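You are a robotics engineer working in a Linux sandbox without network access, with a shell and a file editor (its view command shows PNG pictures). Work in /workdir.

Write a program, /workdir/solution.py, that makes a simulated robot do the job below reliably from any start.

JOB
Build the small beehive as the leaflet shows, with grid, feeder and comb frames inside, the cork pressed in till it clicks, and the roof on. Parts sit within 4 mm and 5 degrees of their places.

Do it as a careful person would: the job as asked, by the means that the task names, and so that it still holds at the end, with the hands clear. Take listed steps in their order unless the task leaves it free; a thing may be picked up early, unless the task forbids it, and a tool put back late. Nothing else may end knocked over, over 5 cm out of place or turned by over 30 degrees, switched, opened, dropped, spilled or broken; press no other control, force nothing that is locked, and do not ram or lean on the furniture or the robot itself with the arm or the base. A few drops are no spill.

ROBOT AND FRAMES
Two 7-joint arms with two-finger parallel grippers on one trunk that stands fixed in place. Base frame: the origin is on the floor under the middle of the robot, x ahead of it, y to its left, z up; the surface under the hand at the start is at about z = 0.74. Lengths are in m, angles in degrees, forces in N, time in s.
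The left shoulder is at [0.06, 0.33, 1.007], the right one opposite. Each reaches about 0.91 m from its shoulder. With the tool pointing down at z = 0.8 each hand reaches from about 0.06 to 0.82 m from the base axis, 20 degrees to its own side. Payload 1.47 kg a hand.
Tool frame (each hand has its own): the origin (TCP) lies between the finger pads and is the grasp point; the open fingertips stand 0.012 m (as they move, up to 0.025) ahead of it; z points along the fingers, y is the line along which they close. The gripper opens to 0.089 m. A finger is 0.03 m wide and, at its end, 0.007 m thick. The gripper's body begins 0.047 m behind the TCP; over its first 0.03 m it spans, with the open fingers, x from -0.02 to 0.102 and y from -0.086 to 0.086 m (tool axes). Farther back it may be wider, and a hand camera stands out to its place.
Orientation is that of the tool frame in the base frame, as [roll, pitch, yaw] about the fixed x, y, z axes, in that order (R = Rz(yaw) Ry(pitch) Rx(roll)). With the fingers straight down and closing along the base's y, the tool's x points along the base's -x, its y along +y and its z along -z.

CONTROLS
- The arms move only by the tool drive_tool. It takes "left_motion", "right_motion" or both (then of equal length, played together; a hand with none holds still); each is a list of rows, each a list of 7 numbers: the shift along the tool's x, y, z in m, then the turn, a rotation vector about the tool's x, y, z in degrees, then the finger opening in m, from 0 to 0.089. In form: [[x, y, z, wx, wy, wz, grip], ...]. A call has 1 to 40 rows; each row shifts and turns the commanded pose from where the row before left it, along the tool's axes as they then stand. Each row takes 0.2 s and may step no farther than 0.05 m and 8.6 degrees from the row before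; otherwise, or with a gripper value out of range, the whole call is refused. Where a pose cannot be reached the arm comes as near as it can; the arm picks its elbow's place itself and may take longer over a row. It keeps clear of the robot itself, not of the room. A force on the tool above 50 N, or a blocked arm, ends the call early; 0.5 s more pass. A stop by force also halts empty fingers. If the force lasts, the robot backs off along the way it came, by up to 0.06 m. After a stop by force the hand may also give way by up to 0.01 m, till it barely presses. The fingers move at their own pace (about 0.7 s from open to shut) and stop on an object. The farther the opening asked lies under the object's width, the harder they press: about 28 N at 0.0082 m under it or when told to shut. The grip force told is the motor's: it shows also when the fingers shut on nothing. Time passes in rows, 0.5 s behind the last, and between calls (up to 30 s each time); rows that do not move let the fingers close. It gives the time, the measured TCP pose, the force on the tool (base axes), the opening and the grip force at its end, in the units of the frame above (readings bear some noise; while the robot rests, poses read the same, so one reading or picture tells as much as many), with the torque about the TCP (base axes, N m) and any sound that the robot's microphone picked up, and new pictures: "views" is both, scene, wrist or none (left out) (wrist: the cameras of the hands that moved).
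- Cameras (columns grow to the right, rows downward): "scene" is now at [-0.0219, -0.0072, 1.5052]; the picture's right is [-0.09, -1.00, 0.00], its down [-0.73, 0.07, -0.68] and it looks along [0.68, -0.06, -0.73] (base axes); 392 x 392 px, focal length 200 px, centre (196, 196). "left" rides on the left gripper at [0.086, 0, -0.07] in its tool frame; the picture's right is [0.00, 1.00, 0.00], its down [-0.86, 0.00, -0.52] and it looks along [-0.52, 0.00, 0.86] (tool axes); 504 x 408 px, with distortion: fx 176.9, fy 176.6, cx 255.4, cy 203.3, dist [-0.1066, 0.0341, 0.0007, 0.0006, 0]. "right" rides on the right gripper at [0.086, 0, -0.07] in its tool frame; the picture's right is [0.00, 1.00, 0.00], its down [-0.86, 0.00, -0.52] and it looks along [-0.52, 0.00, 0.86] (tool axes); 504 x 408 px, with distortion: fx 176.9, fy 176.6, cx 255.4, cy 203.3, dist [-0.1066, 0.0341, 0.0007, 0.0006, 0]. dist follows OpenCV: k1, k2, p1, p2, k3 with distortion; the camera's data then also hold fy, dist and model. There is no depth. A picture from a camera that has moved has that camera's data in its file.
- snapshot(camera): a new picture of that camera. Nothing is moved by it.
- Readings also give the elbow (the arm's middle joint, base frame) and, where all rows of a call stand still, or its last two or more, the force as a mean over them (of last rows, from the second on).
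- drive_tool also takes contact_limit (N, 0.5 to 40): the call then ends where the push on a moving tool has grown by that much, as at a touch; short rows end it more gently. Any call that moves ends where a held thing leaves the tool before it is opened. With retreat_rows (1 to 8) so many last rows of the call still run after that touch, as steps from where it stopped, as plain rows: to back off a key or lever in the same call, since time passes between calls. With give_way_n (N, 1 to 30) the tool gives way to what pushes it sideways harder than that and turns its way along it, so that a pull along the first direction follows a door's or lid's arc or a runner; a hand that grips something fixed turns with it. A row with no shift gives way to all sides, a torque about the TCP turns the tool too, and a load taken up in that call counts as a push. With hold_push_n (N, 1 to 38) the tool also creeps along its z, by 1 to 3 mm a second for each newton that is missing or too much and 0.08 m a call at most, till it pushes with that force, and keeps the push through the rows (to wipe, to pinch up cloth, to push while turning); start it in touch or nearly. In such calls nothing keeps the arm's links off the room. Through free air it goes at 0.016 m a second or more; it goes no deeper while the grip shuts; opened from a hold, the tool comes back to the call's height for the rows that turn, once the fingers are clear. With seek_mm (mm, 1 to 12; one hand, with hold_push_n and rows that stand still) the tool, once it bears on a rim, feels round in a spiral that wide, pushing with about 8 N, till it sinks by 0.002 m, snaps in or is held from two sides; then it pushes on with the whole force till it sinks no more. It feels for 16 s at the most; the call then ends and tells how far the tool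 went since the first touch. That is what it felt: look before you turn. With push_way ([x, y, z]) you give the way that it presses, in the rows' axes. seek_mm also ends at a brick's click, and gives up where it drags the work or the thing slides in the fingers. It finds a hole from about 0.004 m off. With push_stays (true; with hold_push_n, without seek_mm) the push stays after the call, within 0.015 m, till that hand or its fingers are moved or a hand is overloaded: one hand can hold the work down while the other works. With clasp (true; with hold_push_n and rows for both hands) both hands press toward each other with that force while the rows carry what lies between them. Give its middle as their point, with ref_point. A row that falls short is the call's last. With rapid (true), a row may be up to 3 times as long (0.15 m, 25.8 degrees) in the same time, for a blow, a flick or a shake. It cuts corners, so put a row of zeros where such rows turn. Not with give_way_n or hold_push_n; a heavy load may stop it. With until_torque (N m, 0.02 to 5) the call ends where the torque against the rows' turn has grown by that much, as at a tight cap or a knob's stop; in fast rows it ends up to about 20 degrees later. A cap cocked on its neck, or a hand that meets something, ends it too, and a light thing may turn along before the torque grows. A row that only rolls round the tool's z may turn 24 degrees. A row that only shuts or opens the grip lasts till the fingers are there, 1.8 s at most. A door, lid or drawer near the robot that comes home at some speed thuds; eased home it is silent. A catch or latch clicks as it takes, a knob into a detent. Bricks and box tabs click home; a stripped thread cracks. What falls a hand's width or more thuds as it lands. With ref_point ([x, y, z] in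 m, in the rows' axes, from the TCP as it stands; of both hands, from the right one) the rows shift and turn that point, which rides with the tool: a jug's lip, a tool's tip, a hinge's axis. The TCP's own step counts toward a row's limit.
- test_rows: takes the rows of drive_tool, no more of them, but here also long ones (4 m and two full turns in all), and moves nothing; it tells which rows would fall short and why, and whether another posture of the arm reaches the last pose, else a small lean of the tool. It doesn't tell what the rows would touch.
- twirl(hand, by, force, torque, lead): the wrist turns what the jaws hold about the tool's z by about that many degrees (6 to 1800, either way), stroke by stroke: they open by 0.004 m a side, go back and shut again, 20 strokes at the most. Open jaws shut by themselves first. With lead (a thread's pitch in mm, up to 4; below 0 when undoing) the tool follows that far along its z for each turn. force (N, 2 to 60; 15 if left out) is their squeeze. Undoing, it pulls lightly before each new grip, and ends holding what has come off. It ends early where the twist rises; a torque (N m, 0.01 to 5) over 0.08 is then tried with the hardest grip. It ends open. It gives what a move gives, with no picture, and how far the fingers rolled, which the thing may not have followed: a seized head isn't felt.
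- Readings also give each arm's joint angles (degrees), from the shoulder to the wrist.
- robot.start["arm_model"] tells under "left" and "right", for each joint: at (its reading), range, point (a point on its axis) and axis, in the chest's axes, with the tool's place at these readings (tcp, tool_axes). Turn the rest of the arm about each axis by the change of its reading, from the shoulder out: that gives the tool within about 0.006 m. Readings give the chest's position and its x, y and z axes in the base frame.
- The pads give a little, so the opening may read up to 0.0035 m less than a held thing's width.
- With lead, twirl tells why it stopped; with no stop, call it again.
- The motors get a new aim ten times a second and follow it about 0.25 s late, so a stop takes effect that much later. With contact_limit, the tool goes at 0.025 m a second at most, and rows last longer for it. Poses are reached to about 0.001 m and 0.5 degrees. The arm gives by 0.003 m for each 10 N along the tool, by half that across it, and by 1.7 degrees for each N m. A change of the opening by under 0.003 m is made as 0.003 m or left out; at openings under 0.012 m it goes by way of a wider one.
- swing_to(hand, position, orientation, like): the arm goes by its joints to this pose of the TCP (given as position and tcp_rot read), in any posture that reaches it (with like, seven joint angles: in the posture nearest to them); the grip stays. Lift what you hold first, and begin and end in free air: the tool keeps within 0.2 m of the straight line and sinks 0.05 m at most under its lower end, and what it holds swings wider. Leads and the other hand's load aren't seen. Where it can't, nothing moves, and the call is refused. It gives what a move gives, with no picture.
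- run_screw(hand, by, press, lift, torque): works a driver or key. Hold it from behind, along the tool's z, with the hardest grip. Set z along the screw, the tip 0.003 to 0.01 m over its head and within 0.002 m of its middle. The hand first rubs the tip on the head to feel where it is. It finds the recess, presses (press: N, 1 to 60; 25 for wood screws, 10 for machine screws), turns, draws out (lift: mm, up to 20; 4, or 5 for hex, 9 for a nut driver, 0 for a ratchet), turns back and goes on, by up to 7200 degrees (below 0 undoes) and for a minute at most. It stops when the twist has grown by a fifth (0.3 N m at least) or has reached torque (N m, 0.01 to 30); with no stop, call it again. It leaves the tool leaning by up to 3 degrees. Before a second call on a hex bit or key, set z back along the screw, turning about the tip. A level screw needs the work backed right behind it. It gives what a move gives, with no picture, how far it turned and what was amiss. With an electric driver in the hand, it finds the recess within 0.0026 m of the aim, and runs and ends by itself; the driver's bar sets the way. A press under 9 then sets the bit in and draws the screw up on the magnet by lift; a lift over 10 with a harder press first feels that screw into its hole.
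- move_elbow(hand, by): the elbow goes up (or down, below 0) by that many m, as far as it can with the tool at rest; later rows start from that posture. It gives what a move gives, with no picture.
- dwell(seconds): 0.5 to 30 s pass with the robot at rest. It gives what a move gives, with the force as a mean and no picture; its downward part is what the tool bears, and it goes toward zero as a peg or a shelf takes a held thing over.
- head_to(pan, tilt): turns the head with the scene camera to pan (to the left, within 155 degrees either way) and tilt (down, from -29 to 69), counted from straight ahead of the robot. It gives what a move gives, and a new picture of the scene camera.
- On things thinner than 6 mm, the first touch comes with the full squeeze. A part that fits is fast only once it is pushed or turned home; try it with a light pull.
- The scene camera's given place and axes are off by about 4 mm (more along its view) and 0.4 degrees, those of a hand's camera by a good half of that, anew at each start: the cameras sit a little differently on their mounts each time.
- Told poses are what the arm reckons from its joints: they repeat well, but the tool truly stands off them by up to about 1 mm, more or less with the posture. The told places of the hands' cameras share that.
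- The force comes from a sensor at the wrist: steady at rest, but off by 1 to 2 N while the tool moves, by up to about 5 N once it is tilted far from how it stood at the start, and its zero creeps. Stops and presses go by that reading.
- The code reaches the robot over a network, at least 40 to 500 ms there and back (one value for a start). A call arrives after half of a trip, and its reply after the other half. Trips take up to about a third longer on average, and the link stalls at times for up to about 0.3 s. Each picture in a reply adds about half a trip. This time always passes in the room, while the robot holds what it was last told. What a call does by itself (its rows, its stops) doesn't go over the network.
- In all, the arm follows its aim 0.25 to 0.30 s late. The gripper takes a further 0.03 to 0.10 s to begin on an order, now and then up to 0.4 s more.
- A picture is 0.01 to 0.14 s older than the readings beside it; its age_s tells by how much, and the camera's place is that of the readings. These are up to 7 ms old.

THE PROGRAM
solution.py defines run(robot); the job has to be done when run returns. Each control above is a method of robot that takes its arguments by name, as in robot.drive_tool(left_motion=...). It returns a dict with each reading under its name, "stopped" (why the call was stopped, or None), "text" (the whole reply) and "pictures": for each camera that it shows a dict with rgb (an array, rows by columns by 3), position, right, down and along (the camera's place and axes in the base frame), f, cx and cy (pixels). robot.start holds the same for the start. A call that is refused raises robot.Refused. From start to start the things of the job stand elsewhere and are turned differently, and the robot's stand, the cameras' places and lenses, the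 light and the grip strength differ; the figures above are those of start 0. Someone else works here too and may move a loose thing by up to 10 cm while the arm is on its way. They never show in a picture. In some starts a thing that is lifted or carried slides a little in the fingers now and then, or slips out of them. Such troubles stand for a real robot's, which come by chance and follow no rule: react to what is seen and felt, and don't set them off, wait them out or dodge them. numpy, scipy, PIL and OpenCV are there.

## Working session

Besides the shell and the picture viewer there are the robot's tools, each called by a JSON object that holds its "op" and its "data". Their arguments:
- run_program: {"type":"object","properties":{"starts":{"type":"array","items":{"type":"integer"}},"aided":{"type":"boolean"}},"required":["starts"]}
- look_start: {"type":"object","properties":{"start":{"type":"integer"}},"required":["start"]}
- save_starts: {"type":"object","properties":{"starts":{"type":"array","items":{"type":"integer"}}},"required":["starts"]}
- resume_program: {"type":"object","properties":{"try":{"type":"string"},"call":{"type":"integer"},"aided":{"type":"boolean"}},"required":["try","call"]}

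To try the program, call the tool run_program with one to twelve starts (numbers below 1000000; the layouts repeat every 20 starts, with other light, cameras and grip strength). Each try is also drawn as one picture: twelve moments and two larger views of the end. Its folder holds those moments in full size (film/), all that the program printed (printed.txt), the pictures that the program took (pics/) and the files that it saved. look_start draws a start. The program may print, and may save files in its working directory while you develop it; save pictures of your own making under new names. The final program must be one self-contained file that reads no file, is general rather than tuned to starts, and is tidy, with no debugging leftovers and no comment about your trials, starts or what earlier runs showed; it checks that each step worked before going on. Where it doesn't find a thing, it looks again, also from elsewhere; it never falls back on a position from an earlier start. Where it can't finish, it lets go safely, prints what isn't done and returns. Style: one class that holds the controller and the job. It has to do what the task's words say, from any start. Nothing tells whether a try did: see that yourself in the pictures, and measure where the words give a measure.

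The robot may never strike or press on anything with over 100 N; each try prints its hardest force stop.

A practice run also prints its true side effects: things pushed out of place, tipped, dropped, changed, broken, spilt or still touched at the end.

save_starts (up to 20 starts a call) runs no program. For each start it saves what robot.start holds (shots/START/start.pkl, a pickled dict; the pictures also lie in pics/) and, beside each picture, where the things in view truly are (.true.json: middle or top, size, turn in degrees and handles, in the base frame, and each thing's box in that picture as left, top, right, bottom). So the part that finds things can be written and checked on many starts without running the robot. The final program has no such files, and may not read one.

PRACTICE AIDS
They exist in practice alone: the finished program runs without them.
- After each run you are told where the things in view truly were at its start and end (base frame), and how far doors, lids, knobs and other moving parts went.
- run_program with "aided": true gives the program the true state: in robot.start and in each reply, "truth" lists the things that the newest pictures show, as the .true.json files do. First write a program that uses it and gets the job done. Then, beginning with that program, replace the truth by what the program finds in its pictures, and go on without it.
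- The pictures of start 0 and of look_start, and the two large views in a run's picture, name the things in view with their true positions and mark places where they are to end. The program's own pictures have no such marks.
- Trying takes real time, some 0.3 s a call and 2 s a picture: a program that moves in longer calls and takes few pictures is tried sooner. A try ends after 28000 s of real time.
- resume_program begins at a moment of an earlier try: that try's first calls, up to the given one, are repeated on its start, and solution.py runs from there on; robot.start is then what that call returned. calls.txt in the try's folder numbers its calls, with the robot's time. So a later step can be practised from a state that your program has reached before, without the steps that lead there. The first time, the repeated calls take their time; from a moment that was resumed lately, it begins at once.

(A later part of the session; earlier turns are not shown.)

```bash
cd /workdir && wc -l src/*.py && cat dev/build.sh && cat src/p1_geo.py
```

```text
  317 src/p1_geo.py
  415 src/p2_vision.py
  291 src/p3_plan.py
  510 src/p4_job.py
 1533 total
#!/bin/bash
# build.sh dev [statefile] | final
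cd /workdir
python3 - "$@" <<'P'
import sys,glob
s='\n\n'.join(open(f).read() for f in sorted(glob.glob('src/p*.py')))
if sys.argv[1]=='dev':
    s+=open('dev/hook.py').read()
    if len(sys.argv)>2: s+='\nRESUME=%r\n'%open(sys.argv[2],'rb').read()
compile(s,'solution.py','exec')
open('solution.py','w').write(s); print(len(s.split('\n')),'lines')
P
"""Builds the small beehive in the order of its leaflet.

Every thing is a set of boxes and cylinders.  Things are found by colour and outline, then
measured by fitting their edges to the pictures of the hand cameras, which are calibrated on the
way.  Grips are planned against that model, with a hand-over where one hand cannot do the move.
Poses are 4 x 4 matrices in metres; the tables of shapes are in millimetres.
"""
import collections
import contextlib
import functools
import itertools

import cv2
import numpy as np
from scipy.spatial import ConvexHull
from scipy.spatial.distance import cdist
from scipy.spatial.transform import Rotation

MM = 0.001
TABLE = 0.74
HANDS = ("left", "right")
OTHER = {"left": "right", "right": "left"}
SIDE = {"left": 1, "right": -1}
WIDE_OPEN = 0.089


# ---------------------------------------------------------------------------------------- poses

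def shift(x=0.0, y=0.0, z=0.0):
    pose = np.eye(4)
    pose[:3, 3] = x, y, z
    return pose


def turn(axis, degrees):
    pose = np.eye(4)
    pose[:3, :3] = Rotation.from_euler(axis, degrees, degrees=True).as_matrix()
    return pose


def spot(x, y, z, yaw=0):
    """A level pose given in millimetres and degrees."""
    return shift(x * MM, y * MM, z * MM) @ turn("z", yaw)


def nudge(step):
    """The pose for a shift (m) and a rotation vector (rad)."""
    pose = shift(*step[:3])
    pose[:3, :3] = cv2.Rodrigues(np.array(step[3:], float))[0]
    return pose


inverse = np.linalg.inv


def apply(pose, points):
    return points @ pose[:3, :3].T + pose[:3, 3]


def length(vectors):
    return np.linalg.norm(vectors, axis=-1)


def unit(vectors):
    return vectors / (length(vectors)[..., None] + 1e-12)


def dot(first, second):
    return (first * second).sum(-1, keepdims=True)


def distance(first, second):
    return length(first[:3, 3] - second[:3, 3])


def angle_between(first, second):
    return np.degrees(Rotation.from_matrix(first[:3, :3].T @ second[:3, :3]).magnitude())


def pointing_down(x, y, z, yaw=0):
    """A tool pose with the fingers down; at yaw 0 the camera is on the robot's side."""
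    return shift(x, y, z) @ turn("z", yaw) @ turn("y", 180)


def between(start, end, step):
    """Poses along the straight way to `end`, at most `step` and 6 degrees apart."""
    way = end[:3, 3] - start[:3, 3]
    rotation = Rotation.from_matrix(start[:3, :3].T @ end[:3, :3]).as_rotvec()
    count = int(max(length(way) / step, np.degrees(length(rotation)) / 6)) + 1
    return [shift(*way * share) @ start @ nudge([0, 0, 0, *rotation * share])
            for share in np.arange(1, count + 1) / count]


# --------------------------------------------------------------------------------------- shapes

def box(material, *limits):
    return material, np.sort(np.reshape(limits, (3, 2))) * MM, False


def cylinder(material, x, radius, low, high):
    return material, np.array([[x - radius, x + radius], [-radius, radius], [low, high]]) * MM, True


def long_wall(material, inward, feet):
    teeth = ((-94.8, -77.7), (-58.7, -41.7), (-22.7, -5.7), (13.3, 94.8))
    return ([box(material, -94.8, 94.8, -4, 4, 12, 81)]
            + [box(material, *foot, -4, 4, 0, 12) for foot in feet]
            + [box(material, *tooth, -4, 4, 81, 90) for tooth in teeth]
            + [box("pine", x, x + 4, 4 * inward, 9 * inward, 16, 88) for x in (28.5, 39.5)])


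SHAPES = {
    "hive": [box("pine", -115, 115, -75, 75, 3, 14.2), box("yellow", -80, 0, -105, -75, 3, 14)]
    + [box("pine", a * x0, a * x1, b * y0, b * y1, 14.2, 135) for a in (1, -1) for b in (1, -1)
       for x0, x1, y0, y1 in ((96.3, 115, 56.2, 75), (89.2, 96.3, 66.7, 75), (89.2, 97.5, 49.2, 57.4),
                              (106.8, 115, 49.2, 56.2))],
    "rack": [box("walnut", -149.5, 149.5, -164.5, 164.5, 0, 15),
             box("walnut", -114, -106, 86, 98, 15, 63)]
    + [box("walnut", x - half, x + half, y + s * slot, y + s * (slot + 5.3), 15, 26) for s in (1, -1)
       for x, y, half, slot in ((40, 70, 83, 4.9), (40, 135, 83, 4.9), (74, 0, 55, 4.9),
                                (-74, 0, 55, 4.9), (-74, -66, 55, 3.9), (74, -66, 50, 5.4),
                                (74, -132, 50, 5.4), (-74, -132, 50, 5.4), (-110, 110, 23, 2.7))],
    "leaflet": [box("white", -210, 210, -3, 0, 3, 304)],
    "yellow wall": long_wall("yellow", 1, [(-94.8, -55), (-25, 94.8)])
    + [box("metal", -40 + s * x, -40 + s * 27.7, *y, 14, 39.5) for s in (1, -1)
       for x, y in ((23.8, (-9, -4)), (17.6, (-11, -9)))],
    "blue wall": long_wall("blue", -1, [(-94.8, 94.8)]),
    "white wall": [box("white", -55, 55, -4, 4, 0.5, 89.5)],
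    "grid": [box("red", -57, 57, -3, 3, 0, 89)],
    "frame": [box("lath", -66, 66, -8, 8, 73, 82), box("comb", -50, 50, -3, 3, 6, 73),
              box("lath", -50, 50, -4.5, 4.5, 0, 6)]
    + [box("lath", s * 50, s * 56, -4.5, 4.5, 0, 73) for s in (1, -1)],
    "feeder": [box("white", -24.3, 24.3, -4, 4, 46, 83.8), box("white", -23, 23, -44, 44, 0, 3)]
    + [box("white", *limits, low, high) for s in (1, -1)
       for x, y, low, high in ((24.8, 45.4, 0.5, 12), (25.18, 45.78, 12, 24), (25.56, 46.16, 24, 36),
                               (25.94, 46.54, 36, 48), (26.32, 46.92, 48, 59.6))
       for limits in (((x - 2) * s, x * s, 2 - y, y - 2), (2 - x, x - 2, (y - 2) * s, y * s))],
    "gate": [box("green", -22, 22, -1.5, 1.5, 0, 66), box("green", -9, 9, -22, -1.5, 48, 66)],
    "cover": [cylinder("walnut", 0, 11, 6, 24), box("ply", -106, 106, -48, 48, 0, 6),
              cylinder("table", 70, 11, 6, 6.1)]
    + [box("ply", -88, 88, s * 48, s * 66, 0, 6) for s in (1, -1)],
    "cork": [cylinder("cork", 0, 14, 7, 24), cylinder("cork", 0, 10, 0, 7)],
    "roof": [box("walnut", -55, 55, -9, 9, 48, 69), box("roofing", -124.6, 124.6, -84.7, 84.7, 0, 48)],
}

# Where the panels stand on the rack, and where each part belongs on the hive floor, step by step.
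SLOTS = {"yellow wall": (40, 70), "blue wall": (40, 135), "white wall 1": (74, 0),
         "white wall 2": (-74, 0), "grid": (-74, -66), "frame 1": (74, -66),
         "frame 2": (74, -132), "frame 3": (-74, -132)}
PLACES = {"yellow wall": spot(0, -62, 15), "blue wall": spot(0, 62, 15),
          "white wall 1": spot(102, 0, 15, 90), "white wall 2": spot(-102, 0, 15, 90),
          "grid": spot(36, 0, 15, 90), "feeder": spot(69.5, 0, 15),
          "frame 1": spot(4, 0, 23, 90), "frame 2": spot(-32, 0, 23, 90),
          "frame 3": spot(-68, 0, 23, 90), "gate": spot(-40, -68.5, 15),
          "cover": spot(0, 0, 105), "cork": spot(70, 0, 105), "roof": spot(0, 0, 95)}


def kind(name):
    return name.rstrip(" 123")


# The full rack is found by the upper parts of its coloured panels.
SHAPES["panels"] = [(material, np.array([limits[0] + x * MM, limits[1] + y * MM, [0.06, 0.102]]),
                     False)
                    for name, (x, y) in SLOTS.items()
                    for material, limits, _ in SHAPES[kind(name)][:1]
                    if material in ("blue", "yellow", "red")]


def without(poses, *names):
    return {name: pose for name, pose in poses.items() if name not in names}


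def contains(boxes, points):
    """For each point and each box, whether the point lies inside."""
    return ((points[:, None] > boxes[..., 0]) & (points[:, None] < boxes[..., 1])).all(2)


def corners(boxes):
    return boxes[:, np.arange(3), list(itertools.product((0, 1), repeat=3))]


def solid_edges(limits, is_round):
    """Rows of point, direction and the two outward normals along the edges of one solid."""
    axes, rows = np.eye(3), []
    if is_round:
        radius = np.ptp(limits[0]) / 2
        for angle, end in itertools.product(np.radians(np.arange(0, 360, 9)), (0, 1)):
            out = np.array([np.cos(angle), np.sin(angle), 0])
            point = np.append(limits[:2].mean(1), limits[2, end]) + radius * out
            rows.append([point, np.cross(axes[2], out), out, axes[2] * (2 * end - 1)])
        return np.array(rows)
    for a, end_b, end_c in itertools.product(range(3), (0, 1), (0, 1)):
        b, c = (a + 1) % 3, (a + 2) % 3
        count = int(np.clip(np.ptp(limits[a]) / (2.5 * MM), 1, 32))
        for along in np.linspace(*limits[a], count + 2)[1:-1]:
            point = along * axes[a] + limits[b, end_b] * axes[b] + limits[c, end_c] * axes[c]
            rows.append([point, axes[a], axes[b] * (2 * end_b - 1), axes[c] * (2 * end_c - 1)])
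    return np.array(rows)


def skin(boxes, count=256):
    """Points spread evenly over the outer faces: their places, normals, boxes and area each."""
    sizes = np.ptp(boxes, axis=2)
    areas = np.repeat(sizes.prod(1)[:, None] / sizes, 2).cumsum()
    draws = np.arange(1, count + 1)[:, None] * np.array([0.8567, 0.7339, 0.6287, 0.5386]) % 1
    owner, axis, end = np.unravel_index(np.searchsorted(areas, draws[:, 0] * areas[-1]),
                                        boxes.shape)
    points = boxes[owner, :, 0] + draws[:, 1:] * sizes[owner]
    points[np.arange(count), axis] = boxes[owner, axis, end]
    normals = np.eye(3)[axis] * (2 * end - 1)[:, None]
    outer = ~contains(boxes, points + 0.05 * MM * normals).any(1)
    return points[outer], normals[outer], owner[outer], areas[-1] / count


@functools.lru_cache(None)
def model(name):
    """A thing's boxes, skin and sharp outer edges, in its own frame."""
    materials, boxes, rounds = (np.array(column) for column in zip(*SHAPES[kind(name)]))
    cores = boxes.copy()
    cores[rounds, :2] = boxes[rounds, :2] * 0.7 + boxes[rounds, :2].mean(2, keepdims=True) * 0.3
    edges = []
    for material, limits, is_round in zip(materials, boxes, rounds):
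        rows = solid_edges(limits, is_round)
        points, first, second = rows[:, 0], rows[:, 2] * 0.4 * MM, rows[:, 3] * 0.4 * MM
        alike = cores[materials == material]
        edges.append(rows[~(contains(alike, points + first - second).any(1)
                            | contains(alike, points - first + second).any(1)
                            | contains(cores, points + first + second).any(1))])
    points = corners(boxes).reshape(-1, 3)
    return {"materials": materials, "boxes": boxes, "rounds": rounds, "cores": cores,
            "edges": np.vstack(edges), "edge materials": materials.repeat([*map(len, edges)]),
            "skin": skin((boxes + cores) / 2), "corners": points,
            "middle": (points.min(0) + points.max(0)) / 2, "size": np.ptp(points, axis=0)}


def middle(name, pose):
    return apply(pose, model(name)["middle"])


def fingertip(opening):
    """How far the fingertips stand ahead of the TCP; they swing on links of 55 mm."""
    return np.sqrt(0.055 ** 2 - (opening / 2 - 0.009) ** 2) - 0.030


def pads(tool, opening):
    """A frame between the finger pads, with its z the way a part would slide under its weight."""
    slope = np.degrees(np.arctan2(-tool[2, 0], -tool[2, 2]))
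    return tool @ shift(z=fingertip(opening) - 0.01) @ turn("y", slope)


def hand_boxes(opening):
    """Fingers, links, body, wrist and, last, the camera with its strut, in the tool frame."""
    pad, tip = opening / 2 / MM, fingertip(opening) / MM
    limits = [(-x, x, s * (pad + inner), s * (pad + outer), tip - back, tip - front)
              for x, inner, outer, front, back in ((15, 0, 7, 0, 9), (15, 0, 13, 9, 42),
                                                   (13, 2, 28, 42, 60), (13, 2, 50, 54, 95))
              for s in (1, -1)]
    limits += [(-23, 23, -53, 53, -60, -47), (-30, 30, -53, 53, -95, -60),
               (-38, 38, -53, 53, -175, -95), (-55, -30, -16, 16, -117, -77),
               (-45, 45, -45, 45, -290, -175), (30, 80, -6, 6, -122, -85),
               (70, 108, -14, 14, -95, -60)]
    return np.sort(np.reshape(limits, (-1, 3, 2))) * MM


def gap(poses, boxes, other_pose, other_boxes):
    """For each pose of a body, how far it stays from another one (separating axes)."""
    poses = inverse(other_pose) @ np.reshape(poses, (-1, 4, 4))
    gaps = []
    for chunk in np.array_split(poses, len(poses) // 200 + 1):
        own = chunk[:, :3, :3].transpose(0, 2, 1)
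        fixed = np.broadcast_to(np.eye(3), own.shape)
        crossed = np.cross(own[:, :, None], fixed[:, None]).reshape(-1, 9, 3) + 1e-9
        axes = np.concatenate([own, fixed, unit(crossed)], axis=1)
        local = axes @ chunk[:, :3, :3]
        first = local @ boxes.mean(2).T + axes @ chunk[:, :3, 3:]
        second = axes @ other_boxes.mean(2).T
        first_half = np.abs(local) @ np.ptp(boxes, axis=2).T / 2
        second_half = np.abs(axes) @ np.ptp(other_boxes, axis=2).T / 2
        apart = (np.abs(first[..., None] - second[:, :, None])
                 - first_half[..., None] - second_half[:, :, None])
        gaps.append(apart.max(1).min((1, 2)))
    return np.concatenate(gaps)


def bounds(boxes):
    return np.stack([boxes[..., 0].min(0), boxes[..., 1].max(0)], axis=1)[None]


def clearance(poses, boxes, bodies):
    """For each pose of a body, its gap to the nearest of the (pose, boxes) in `bodies`."""
    poses = np.reshape(poses, (-1, 4, 4))
    least = np.ones(len(poses))
    for pose, others in bodies:
        gaps = gap(poses, bounds(boxes), pose, bounds(others))
        near = gaps < 0.06
        gaps[near] = gap(poses[near], boxes, pose, others)
        least = np.minimum(least, gaps)
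    return least


def hidden(eye, points, bodies):
    """Which of the points have one of the bodies between them and the eye."""
    blocked = np.zeros(len(points), bool)
    for pose, boxes in bodies:
        origin = apply(inverse(pose), eye)
        rays = (points - eye) @ pose[:3, :3] + 1e-12
        hits = np.flatnonzero(~blocked)
        for limits in (bounds(boxes), boxes):
            cuts = (limits - origin[:, None]) / rays[hits, None, :, None]
            enter = np.minimum(cuts[..., 0], cuts[..., 1]).max(2)
            leave = np.maximum(cuts[..., 0], cuts[..., 1]).min(2)
            hits = hits[((enter < leave) & (enter < 1) & (leave > 0)).any(1)]
        blocked[hits] = True
    return blocked
```

```bash
cd /workdir && cat src/p3_plan.py
```

```text
# ------------------------------------------------------------------------------------- planning

UPPER_ARM, FOREARM, WRIST_OFFSET, WRIST_TO_TCP = 0.2977, 0.3512, 0.076, 0.247
UP = np.array([0.0, 0.0, 1.0])
REACH_MARGIN = 0.006
BACK_LEAN = 42
CRUISE = 1.06
DRAW = shift(x=-0.04)
CAMERA = shift(0.086, 0, -0.07) @ turn("y", -31.1)
TABLE_TOP = shift(z=TABLE), np.array([[[0.0, 1.3], [-1.0, 1.0], [-0.1, 0.0]]])

# Where each part may be held: the middle of the grip, the way the fingers close (degrees about
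# the part's z, from its y), the width there and how far the fingertips go past that middle.
HOLDS = {
    "yellow wall": [((x, 0, 72), 0, 8, 18) for x in (-70, -45, -20, 0, 65)],
    "blue wall": [((x, 0, 72), 0, 8, 18) for x in (-70, -45, -20, 0, 65)],
    "white wall": [((x, 0, 72), 0, 8, 18) for x in (-36, -18, 0, 18, 36)],
    "grid": [((x, 0, 72), 0, 6, 18) for x in (-36, -18, 0, 18, 36)],
    "frame": [((x, 0, 78), 0, 16, 24) for x in (-44, -22, 0, 22, 44)],
    "feeder": [((0, 0, 70), 0, 8, depth) for depth in (18, 6)],
    "gate": [((0, y, 57), 90, 18, depth) for y, depth in ((-15, 8), (-19, 7), (-22, 5))]
    + [((0, 0, z), 90, 44, depth) for z in (24, 33, 42, 49, 55) for depth in (3, 5, 8)]
    + [((x, 0, z), 0, 3, 9) for x in (-12, 12) for z in (14, 28)],
    "cover": [((0, 0, 16), way, 22, depth) for way in (0, 90) for depth in (7.5, 4)],
    "cork": [((0, 0, 17), way, 28, depth) for way in range(0, 180, 30) for depth in (6.5, 2)],
    "roof": [((0, 0, 60), 0, 20, depth) for depth in (9.5, 5)],
    "hive": [((x, y, 124), 0, 26, 10) for x in (-102, 102) for y in (-62, 62)],
    "rack": [((-110, 92, 52), 0, 12, 12)],
}
# The turns about its upright axis that leave a part as it is.
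TWINS = {"white wall": (0, 180), "grid": (0, 180), "frame": (0, 180), "feeder": (0, 180),
         "roof": (0, 180), "cork": range(0, 360, 60)}
# How high over its place a part meets each narrow opening on its way down.
ENTRIES = {"yellow wall": [120], "blue wall": [120], "white wall": [120], "grid": [90],
           "feeder": [90], "frame": [82, 8], "gate": [40], "cover": [30], "cork": [8],
           "roof": [40]}

Grip = collections.namedtuple("Grip", "hand pose width lean")
Plan = collections.namedtuple("Plan", "cost grips place")


def shoulder(hand):
    return np.array([0.06, 0.33 * SIDE[hand], 1.007])


def angle_about(axis, first, second):
    return np.arctan2(dot(np.cross(first, second), axis), dot(first, second))


def posture(hand, tools):
    """The elbow-up arm for each tool pose: joint angles, reach to spare, elbow and wrist."""
    axis = tools[..., :3, 2]
    hub = forearm = tools[..., :3, 3] - WRIST_TO_TCP * axis - shoulder(hand)
    for _ in range(3):
        hinge = unit(np.cross(forearm, axis))
        wrist = hub - WRIST_OFFSET * np.cross(axis, hinge)
        span, ahead = length(wrist)[..., None], unit(wrist * [1, 1, 0])
        upper, lower = (np.arccos(wrist[..., 2:] / span) + sign * np.arccos(
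            np.clip((near ** 2 + span ** 2 - far ** 2) / (2 * near * span), -1, 1))
            for sign, near, far in ((-1, UPPER_ARM, FOREARM), (1, FOREARM, UPPER_ARM)))
        elbow = UPPER_ARM * (ahead * np.sin(upper) + UP * np.cos(upper))
        upper, lower = upper - np.radians(10.16), lower + np.radians(12.75)
        forearm = ahead * np.sin(lower) + UP * np.cos(lower)
    joints = np.concatenate([
        angle_about(UP, np.array([1, 0, 0]), ahead), upper, 0 * upper, lower - upper,
        angle_about(forearm, np.cross(UP, ahead), hinge), angle_about(hinge, forearm, axis),
        angle_about(axis, np.cross(axis, hinge), tools[..., :3, 0])], axis=-1)
    joints[..., ::2] *= -SIDE[hand]
    return {"joints": np.degrees(joints), "spare": UPPER_ARM + FOREARM - span[..., 0],
            "elbow": elbow + shoulder(hand), "wrist": wrist + shoulder(hand)}


def strain(hand, tools, margin=REACH_MARGIN):
    """How awkward each tool pose is for the arm; infinite where it is out of reach."""
    arm = posture(hand, tools)
    _, _, _, elbow, twist, bend, roll = np.abs(np.moveaxis(arm["joints"], -1, 0))
    cost = ((np.maximum(0.05 - arm["spare"], 0) / 0.04) ** 2 + np.maximum(roll - 150, 0) / 25
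            + np.maximum(30 - bend, 0) / 20)
    possible = ((arm["spare"] > margin) & (arm["joints"][..., 1] > -BACK_LEAN) & (elbow < 170)
                & (twist < 130) & (bend > 10) & (bend < 150) & (roll < 173))
    return np.where(possible, cost, np.inf)


def tilt(poses):
    """The angle of each tool pose from straight down, in degrees."""
    return np.degrees(np.arccos(np.clip(-poses[..., 2, 2], -1, 1)))


def within_reach(hand, tools):
    """The tool poses, drawn in where the arm is too short, or out where it would lean far back."""
    tools = tools.copy()
    for _ in range(4):
        arm = posture(hand, tools)
        outward = (np.maximum(-BACK_LEAN - arm["joints"][..., 1], 0) * 3 * MM
                   - np.maximum(REACH_MARGIN - arm["spare"], 0))
        tools[..., :3, 3] += outward[..., None] * unit((arm["wrist"] - shoulder(hand)) * [1, 1, 0])
    return tools


def climb(hand, tools, count=10):
    """The way from each tool pose up to cruising height."""
    rise = np.maximum(CRUISE - tools[..., 2, 3], 0)
    poses = np.repeat(tools[None], count + 1, axis=0)
    poses[..., 2, 3] += np.multiply.outer(np.linspace(0, 1, count + 1) ** 1.3, rise)
    poses[1:] = within_reach(hand, poses[1:])
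    return poses


def stages(hand, start, joints, goal):
    """Poses on the way to `goal`, between which the tool turns by well under half a turn."""
    change = posture(hand, goal)["joints"] - joints
    shares = np.linspace(0, 1, int(np.abs(change[[0, 4, 6]]).sum() / 150) + 2)[1:-1]
    axis = unit(np.cross(start[:3, 2], goal[:3, 2]))
    swivel = axis @ start[:3, :3] * angle_about(axis, start[:3, 2], goal[:3, 2])
    for share in shares:
        pose = within_reach(hand, shift(*share * (goal - start)[:3, 3]) @ start
                            @ nudge([0, 0, 0, *share * swivel]))
        roll = joints[6] + share * change[6]
        yield pose @ turn("z", SIDE[hand] * (posture(hand, pose)["joints"][6] - roll))
    yield goal


def parking(hand, roll, laden):
    """A tool pose at the hand's own side (over the table if laden), the last joint near `roll`."""
    x, y, yaw = (0.52, 0.46, 196) if laden else (0.3, 0.52, 218)
    return pointing_down(x, y * SIDE[hand], CRUISE, (yaw + np.clip(roll, -140, 140)) * SIDE[hand])


def above(name, place, height):
    """A part's pose on its way down; the gate runs its foot along the wall to find its guides."""
    lean = (name == "gate") * np.clip((height / MM - 14) / 22, 0, 1)
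    return place @ shift(y=1.8 * MM * lean ** 2, z=height) @ turn("x", 4 * lean)


def hover(name, place):
    """Where a part waits over its place, touching nothing."""
    return above(name, place @ spot(0, -10 * (name == "gate"), 0), (ENTRIES[kind(name)][0] + 8) * MM)


@functools.lru_cache(None)
def grip_choices(name):
    """Tool poses in a part's frame that hold it, with their widths and costs."""
    poses, widths, costs = [], [], []
    for point, way, width, depth in HOLDS[name]:
        tools = np.array([spot(*point, way + flip) @ turn("y", angle)
                          @ shift(z=depth * MM - fingertip(width * MM))
                          for flip in (0, 180) for angle in np.arange(0, 360, 7.5)])
        tools = tools[gap(tools, hand_boxes((width + 3) * MM), np.eye(4),
                          model(name)["cores"]) > 1 * MM]
        poses.extend(tools)
        widths.extend([width * MM] * len(tools))
        costs.extend([(point[0] / 60) ** 2 - depth / 20] * len(tools))
    return np.array(poses), np.array(widths), np.array(costs) - min(costs)


def access(hand, name, choices, bodies, pose, start, lean=0):
    """For each grip, the cost of holding a part at `pose`, of moving it straight between there
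    and `start`, and of climbing from `start`."""
    grips, widths, costs = choices
    tools, starts = (at @ grips @ turn("x", lean) for at in (pose, start))
    costs = costs + (tilt(tools) / 30) ** 2 + abs(lean) + np.maximum(strain(hand, tools),
                                                                     strain(hand, starts))
    costs[tilt(tools) > 62] = np.inf
    for width in set(widths[costs < np.inf]):
        chosen = (costs < np.inf) & (widths == width)
        way = climb(hand, starts[chosen], 6)
        hand_room = clearance(np.concatenate([tools[None, chosen], way[:4]]),
                              hand_boxes(width + 6 * MM), bodies + [TABLE_TOP])
        hand_room = hand_room.reshape(5, -1).min(0)
        part_room = clearance(way[1:5] @ inverse(grips[chosen]), model(name)["cores"], bodies)
        costs[chosen] += np.where((hand_room > 1 * MM) & (part_room.reshape(4, -1).min(0) > 0),
                                  np.maximum(1 - hand_room / (8 * MM), 0), np.inf)
    return costs


def plan_move(name, poses, place, held=None):
    """The easiest way to bring a part to `place` on the hive, from where it lies or from the grip
    `held`: one grip, or two with a hand-over between them, which another may have to follow."""
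    bodies = opaque(without(poses, name))
    choices = grip_choices(kind(name))
    if held:
        choices = [np.concatenate([column, [own]])
                   for column, own in zip(choices, (held.pose, held.width, 0))]
    grips, widths, weakness = choices
    fresh = np.where(np.arange(len(grips)) < len(grips) - bool(held), 0, np.inf)
    leans, picks, puts = (0, 3, -3), {}, {}
    places = [place @ turn("z", twin) for twin in TWINS.get(kind(name), [0])]
    for hand in HANDS:
        if held:
            picks[hand] = np.where((fresh > 0) & (hand == held.hand), 0, np.inf)[None]
        else:
            picks[hand] = np.array([access(hand, name, choices, bodies, poses[name],
                                           shift(z=0.015) @ poses[name], lean) for lean in leans])
        puts[hand] = np.array([access(hand, name, choices, bodies, poses["hive"] @ twin,
                                      poses["hive"] @ hover(name, twin)) for twin in places])

    def plan(cost, *legs):
        lean = leans[picks[legs[0][0]][:, legs[0][1]].argmin()]
        return Plan(cost, [Grip(hand, grips[index], widths[index], 0 if leg else lean)
                           for leg, (hand, index) in enumerate(legs)],
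                    places[puts[legs[-1][0]][:, legs[-1][1]].argmin()])

    best = Plan(np.inf, [], place)
    for hand in HANDS:
        costs = picks[hand].min(0) + puts[hand].min(0)
        if costs.min() < best.cost:
            best = plan(costs.min(), (hand, costs.argmin()))
    apart = np.degrees(np.arccos(np.clip(grips[:, :3, 2] @ grips[:, :3, 2].T, -1, 1)))
    for and_back, hand in itertools.product((False, True), HANDS):
        onward = 12 + weakness + puts[hand].min() if and_back else 5 + puts[OTHER[hand]].min(0)
        costs = picks[hand].min(0)[:, None] + onward + fresh
        costs[(apart < 30) | (apart > 150)] = np.inf
        for first, second in zip(*np.unravel_index(np.argsort(costs, None)[:3000], costs.shape)):
            if costs[first, second] >= best.cost:
                break
            room = gap(grips[first], hand_boxes(widths[first] + 0.012),
                       grips[second], hand_boxes(widths[second] + 0.012))[0]
            if room > 3 * MM:
                best = plan(costs[first, second], (hand, first), (OTHER[hand], second))
    return best


def post_grip(name, poses):
    """The easiest grip on a post of the hive floor or the rack; None if there is none."""
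    grips, widths, _ = grip_choices(name)
    tools = poses[name] @ grips
    room = clearance(tools, hand_boxes(widths[0] + 0.01), opaque(poses))
    costs = np.array([np.where(room > 2 * MM, strain(hand, tools) + (tilt(tools) / 30) ** 2, np.inf)
                      for hand in HANDS])
    side, index = np.unravel_index(costs.argmin(), costs.shape)
    return Grip(HANDS[side], grips[index], widths[index], 0) if costs.min() < np.inf else None


def elbow_room(places, table, poses):
    """How far each place on the table is from the table's edge and from the things on it."""
    edges = ConvexHull(table[:, :2]).equations
    things = np.vstack([apply(pose, model(name)["skin"][0]) for name, pose in poses.items()])
    return np.minimum(-(places[:, :2] @ edges[:, :2].T + edges[:, 2]).max(1),
                      cdist(places[:, :2], things[:, :2]).min(1))


def meeting(giver, taker, table, poses):
    """Where a part is held for a hand-over: over free table, each hand pointing in and down."""
    axes = {grip.hand: grip.pose[:3, 2] for grip in (giver, taker)}
    left, up = unit(axes["right"] - axes["left"]), -unit(axes["right"] + axes["left"])
    pose = np.eye(4)
    pose[:3, :3] = [np.cross(left, up), left, up]
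    places = np.array(list(itertools.product(np.arange(0.42, 0.57, 0.02),
                                             np.arange(-0.14, 0.15, 0.02), [CRUISE - 0.01])))
    choices = np.array([shift(*place) @ pose @ shift(*-giver.pose[:3, 3]) for place in places])
    costs = sum(np.minimum(strain(grip.hand, choices @ grip.pose), 99) for grip in (giver, taker))
    return choices[np.argmin(costs - 30 * elbow_room(places, table, poses))]


def arm_gap(hand, tools, other_tool):
    """For each tool pose, how far the middle line of that arm stays from the other arm's."""
    def line(side, poses):
        arm, shares = posture(side, poses), np.linspace(0, 1, 6)[:, None, None]
        return np.concatenate([arm["wrist"] + shares * (end - arm["wrist"]) for end in (
            arm["elbow"], (poses @ shift(z=-0.08))[:, :3, 3])])

    return length(line(hand, tools)[:, None] - line(OTHER[hand], other_tool[None])).min((0, 1))


def viewpoints(hand, name, poses, other_tool, other_opening):
    """Free tool poses from which a hand's camera sees most of a thing, the best first."""
    tools = np.array([shift(*middle(name, poses[name])) @ turn("z", bearing)
                      @ turn("y", 180 - slope) @ shift(z=-away) @ turn("z", roll)
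                      @ inverse(CAMERA) for bearing in range(0, 360, 20) for slope in (40, 55, 70)
                      for away in (0.2, 0.25, 0.31) for roll in (0, 40, -40, 80, -80)])
    costs = strain(hand, tools) + (tilt(tools) / 70) ** 2
    costs[posture(hand, shift(z=0.08) @ tools)["joints"][:, 1] < -BACK_LEAN] = np.inf
    tools, costs = tools[costs < 1.5], costs[costs < 1.5]
    other = [(other_tool, hand_boxes(other_opening))]
    way = climb(hand, tools, 2)
    room = clearance(way, hand_boxes(WIDE_OPEN), opaque(poses) + other + [TABLE_TOP])
    free = room.reshape(3, -1).min(0) > 0.035
    for drop in (-0.05, 0, 0.06, 0.12):
        lowered = shift(z=-drop) @ other_tool
        free &= np.minimum(arm_gap(hand, tools, lowered), arm_gap(hand, way[-1], other_tool)) > 0.18
        free &= clearance(tools, hand_boxes(WIDE_OPEN), [(lowered, other[0][1])]) > 0.035
    points, normals, _, _ = model(name)["skin"]
    points, normals = apply(poses[name], points + MM * normals), normals @ poses[name][:3, :3].T
    first_sight = unit((other_tool @ CAMERA)[:3, 3] - points.mean(0))
    merits = []
    for tool in tools[free]:
        eye = (tool @ CAMERA)[:3, 3]
        facing = np.maximum(dot(unit(eye - points), normals)[:, 0], 0) / length(eye - points)
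        shown = ~hidden(eye, points, opaque(poses) + other + [(tool, hand_boxes(WIDE_OPEN)[:-2])])
        merits.append(facing[shown].sum() * length(np.cross(unit(eye - points.mean(0)), first_sight)))
    return tools[free][np.argsort(-np.array(merits) / (1 + costs[free]))]
```

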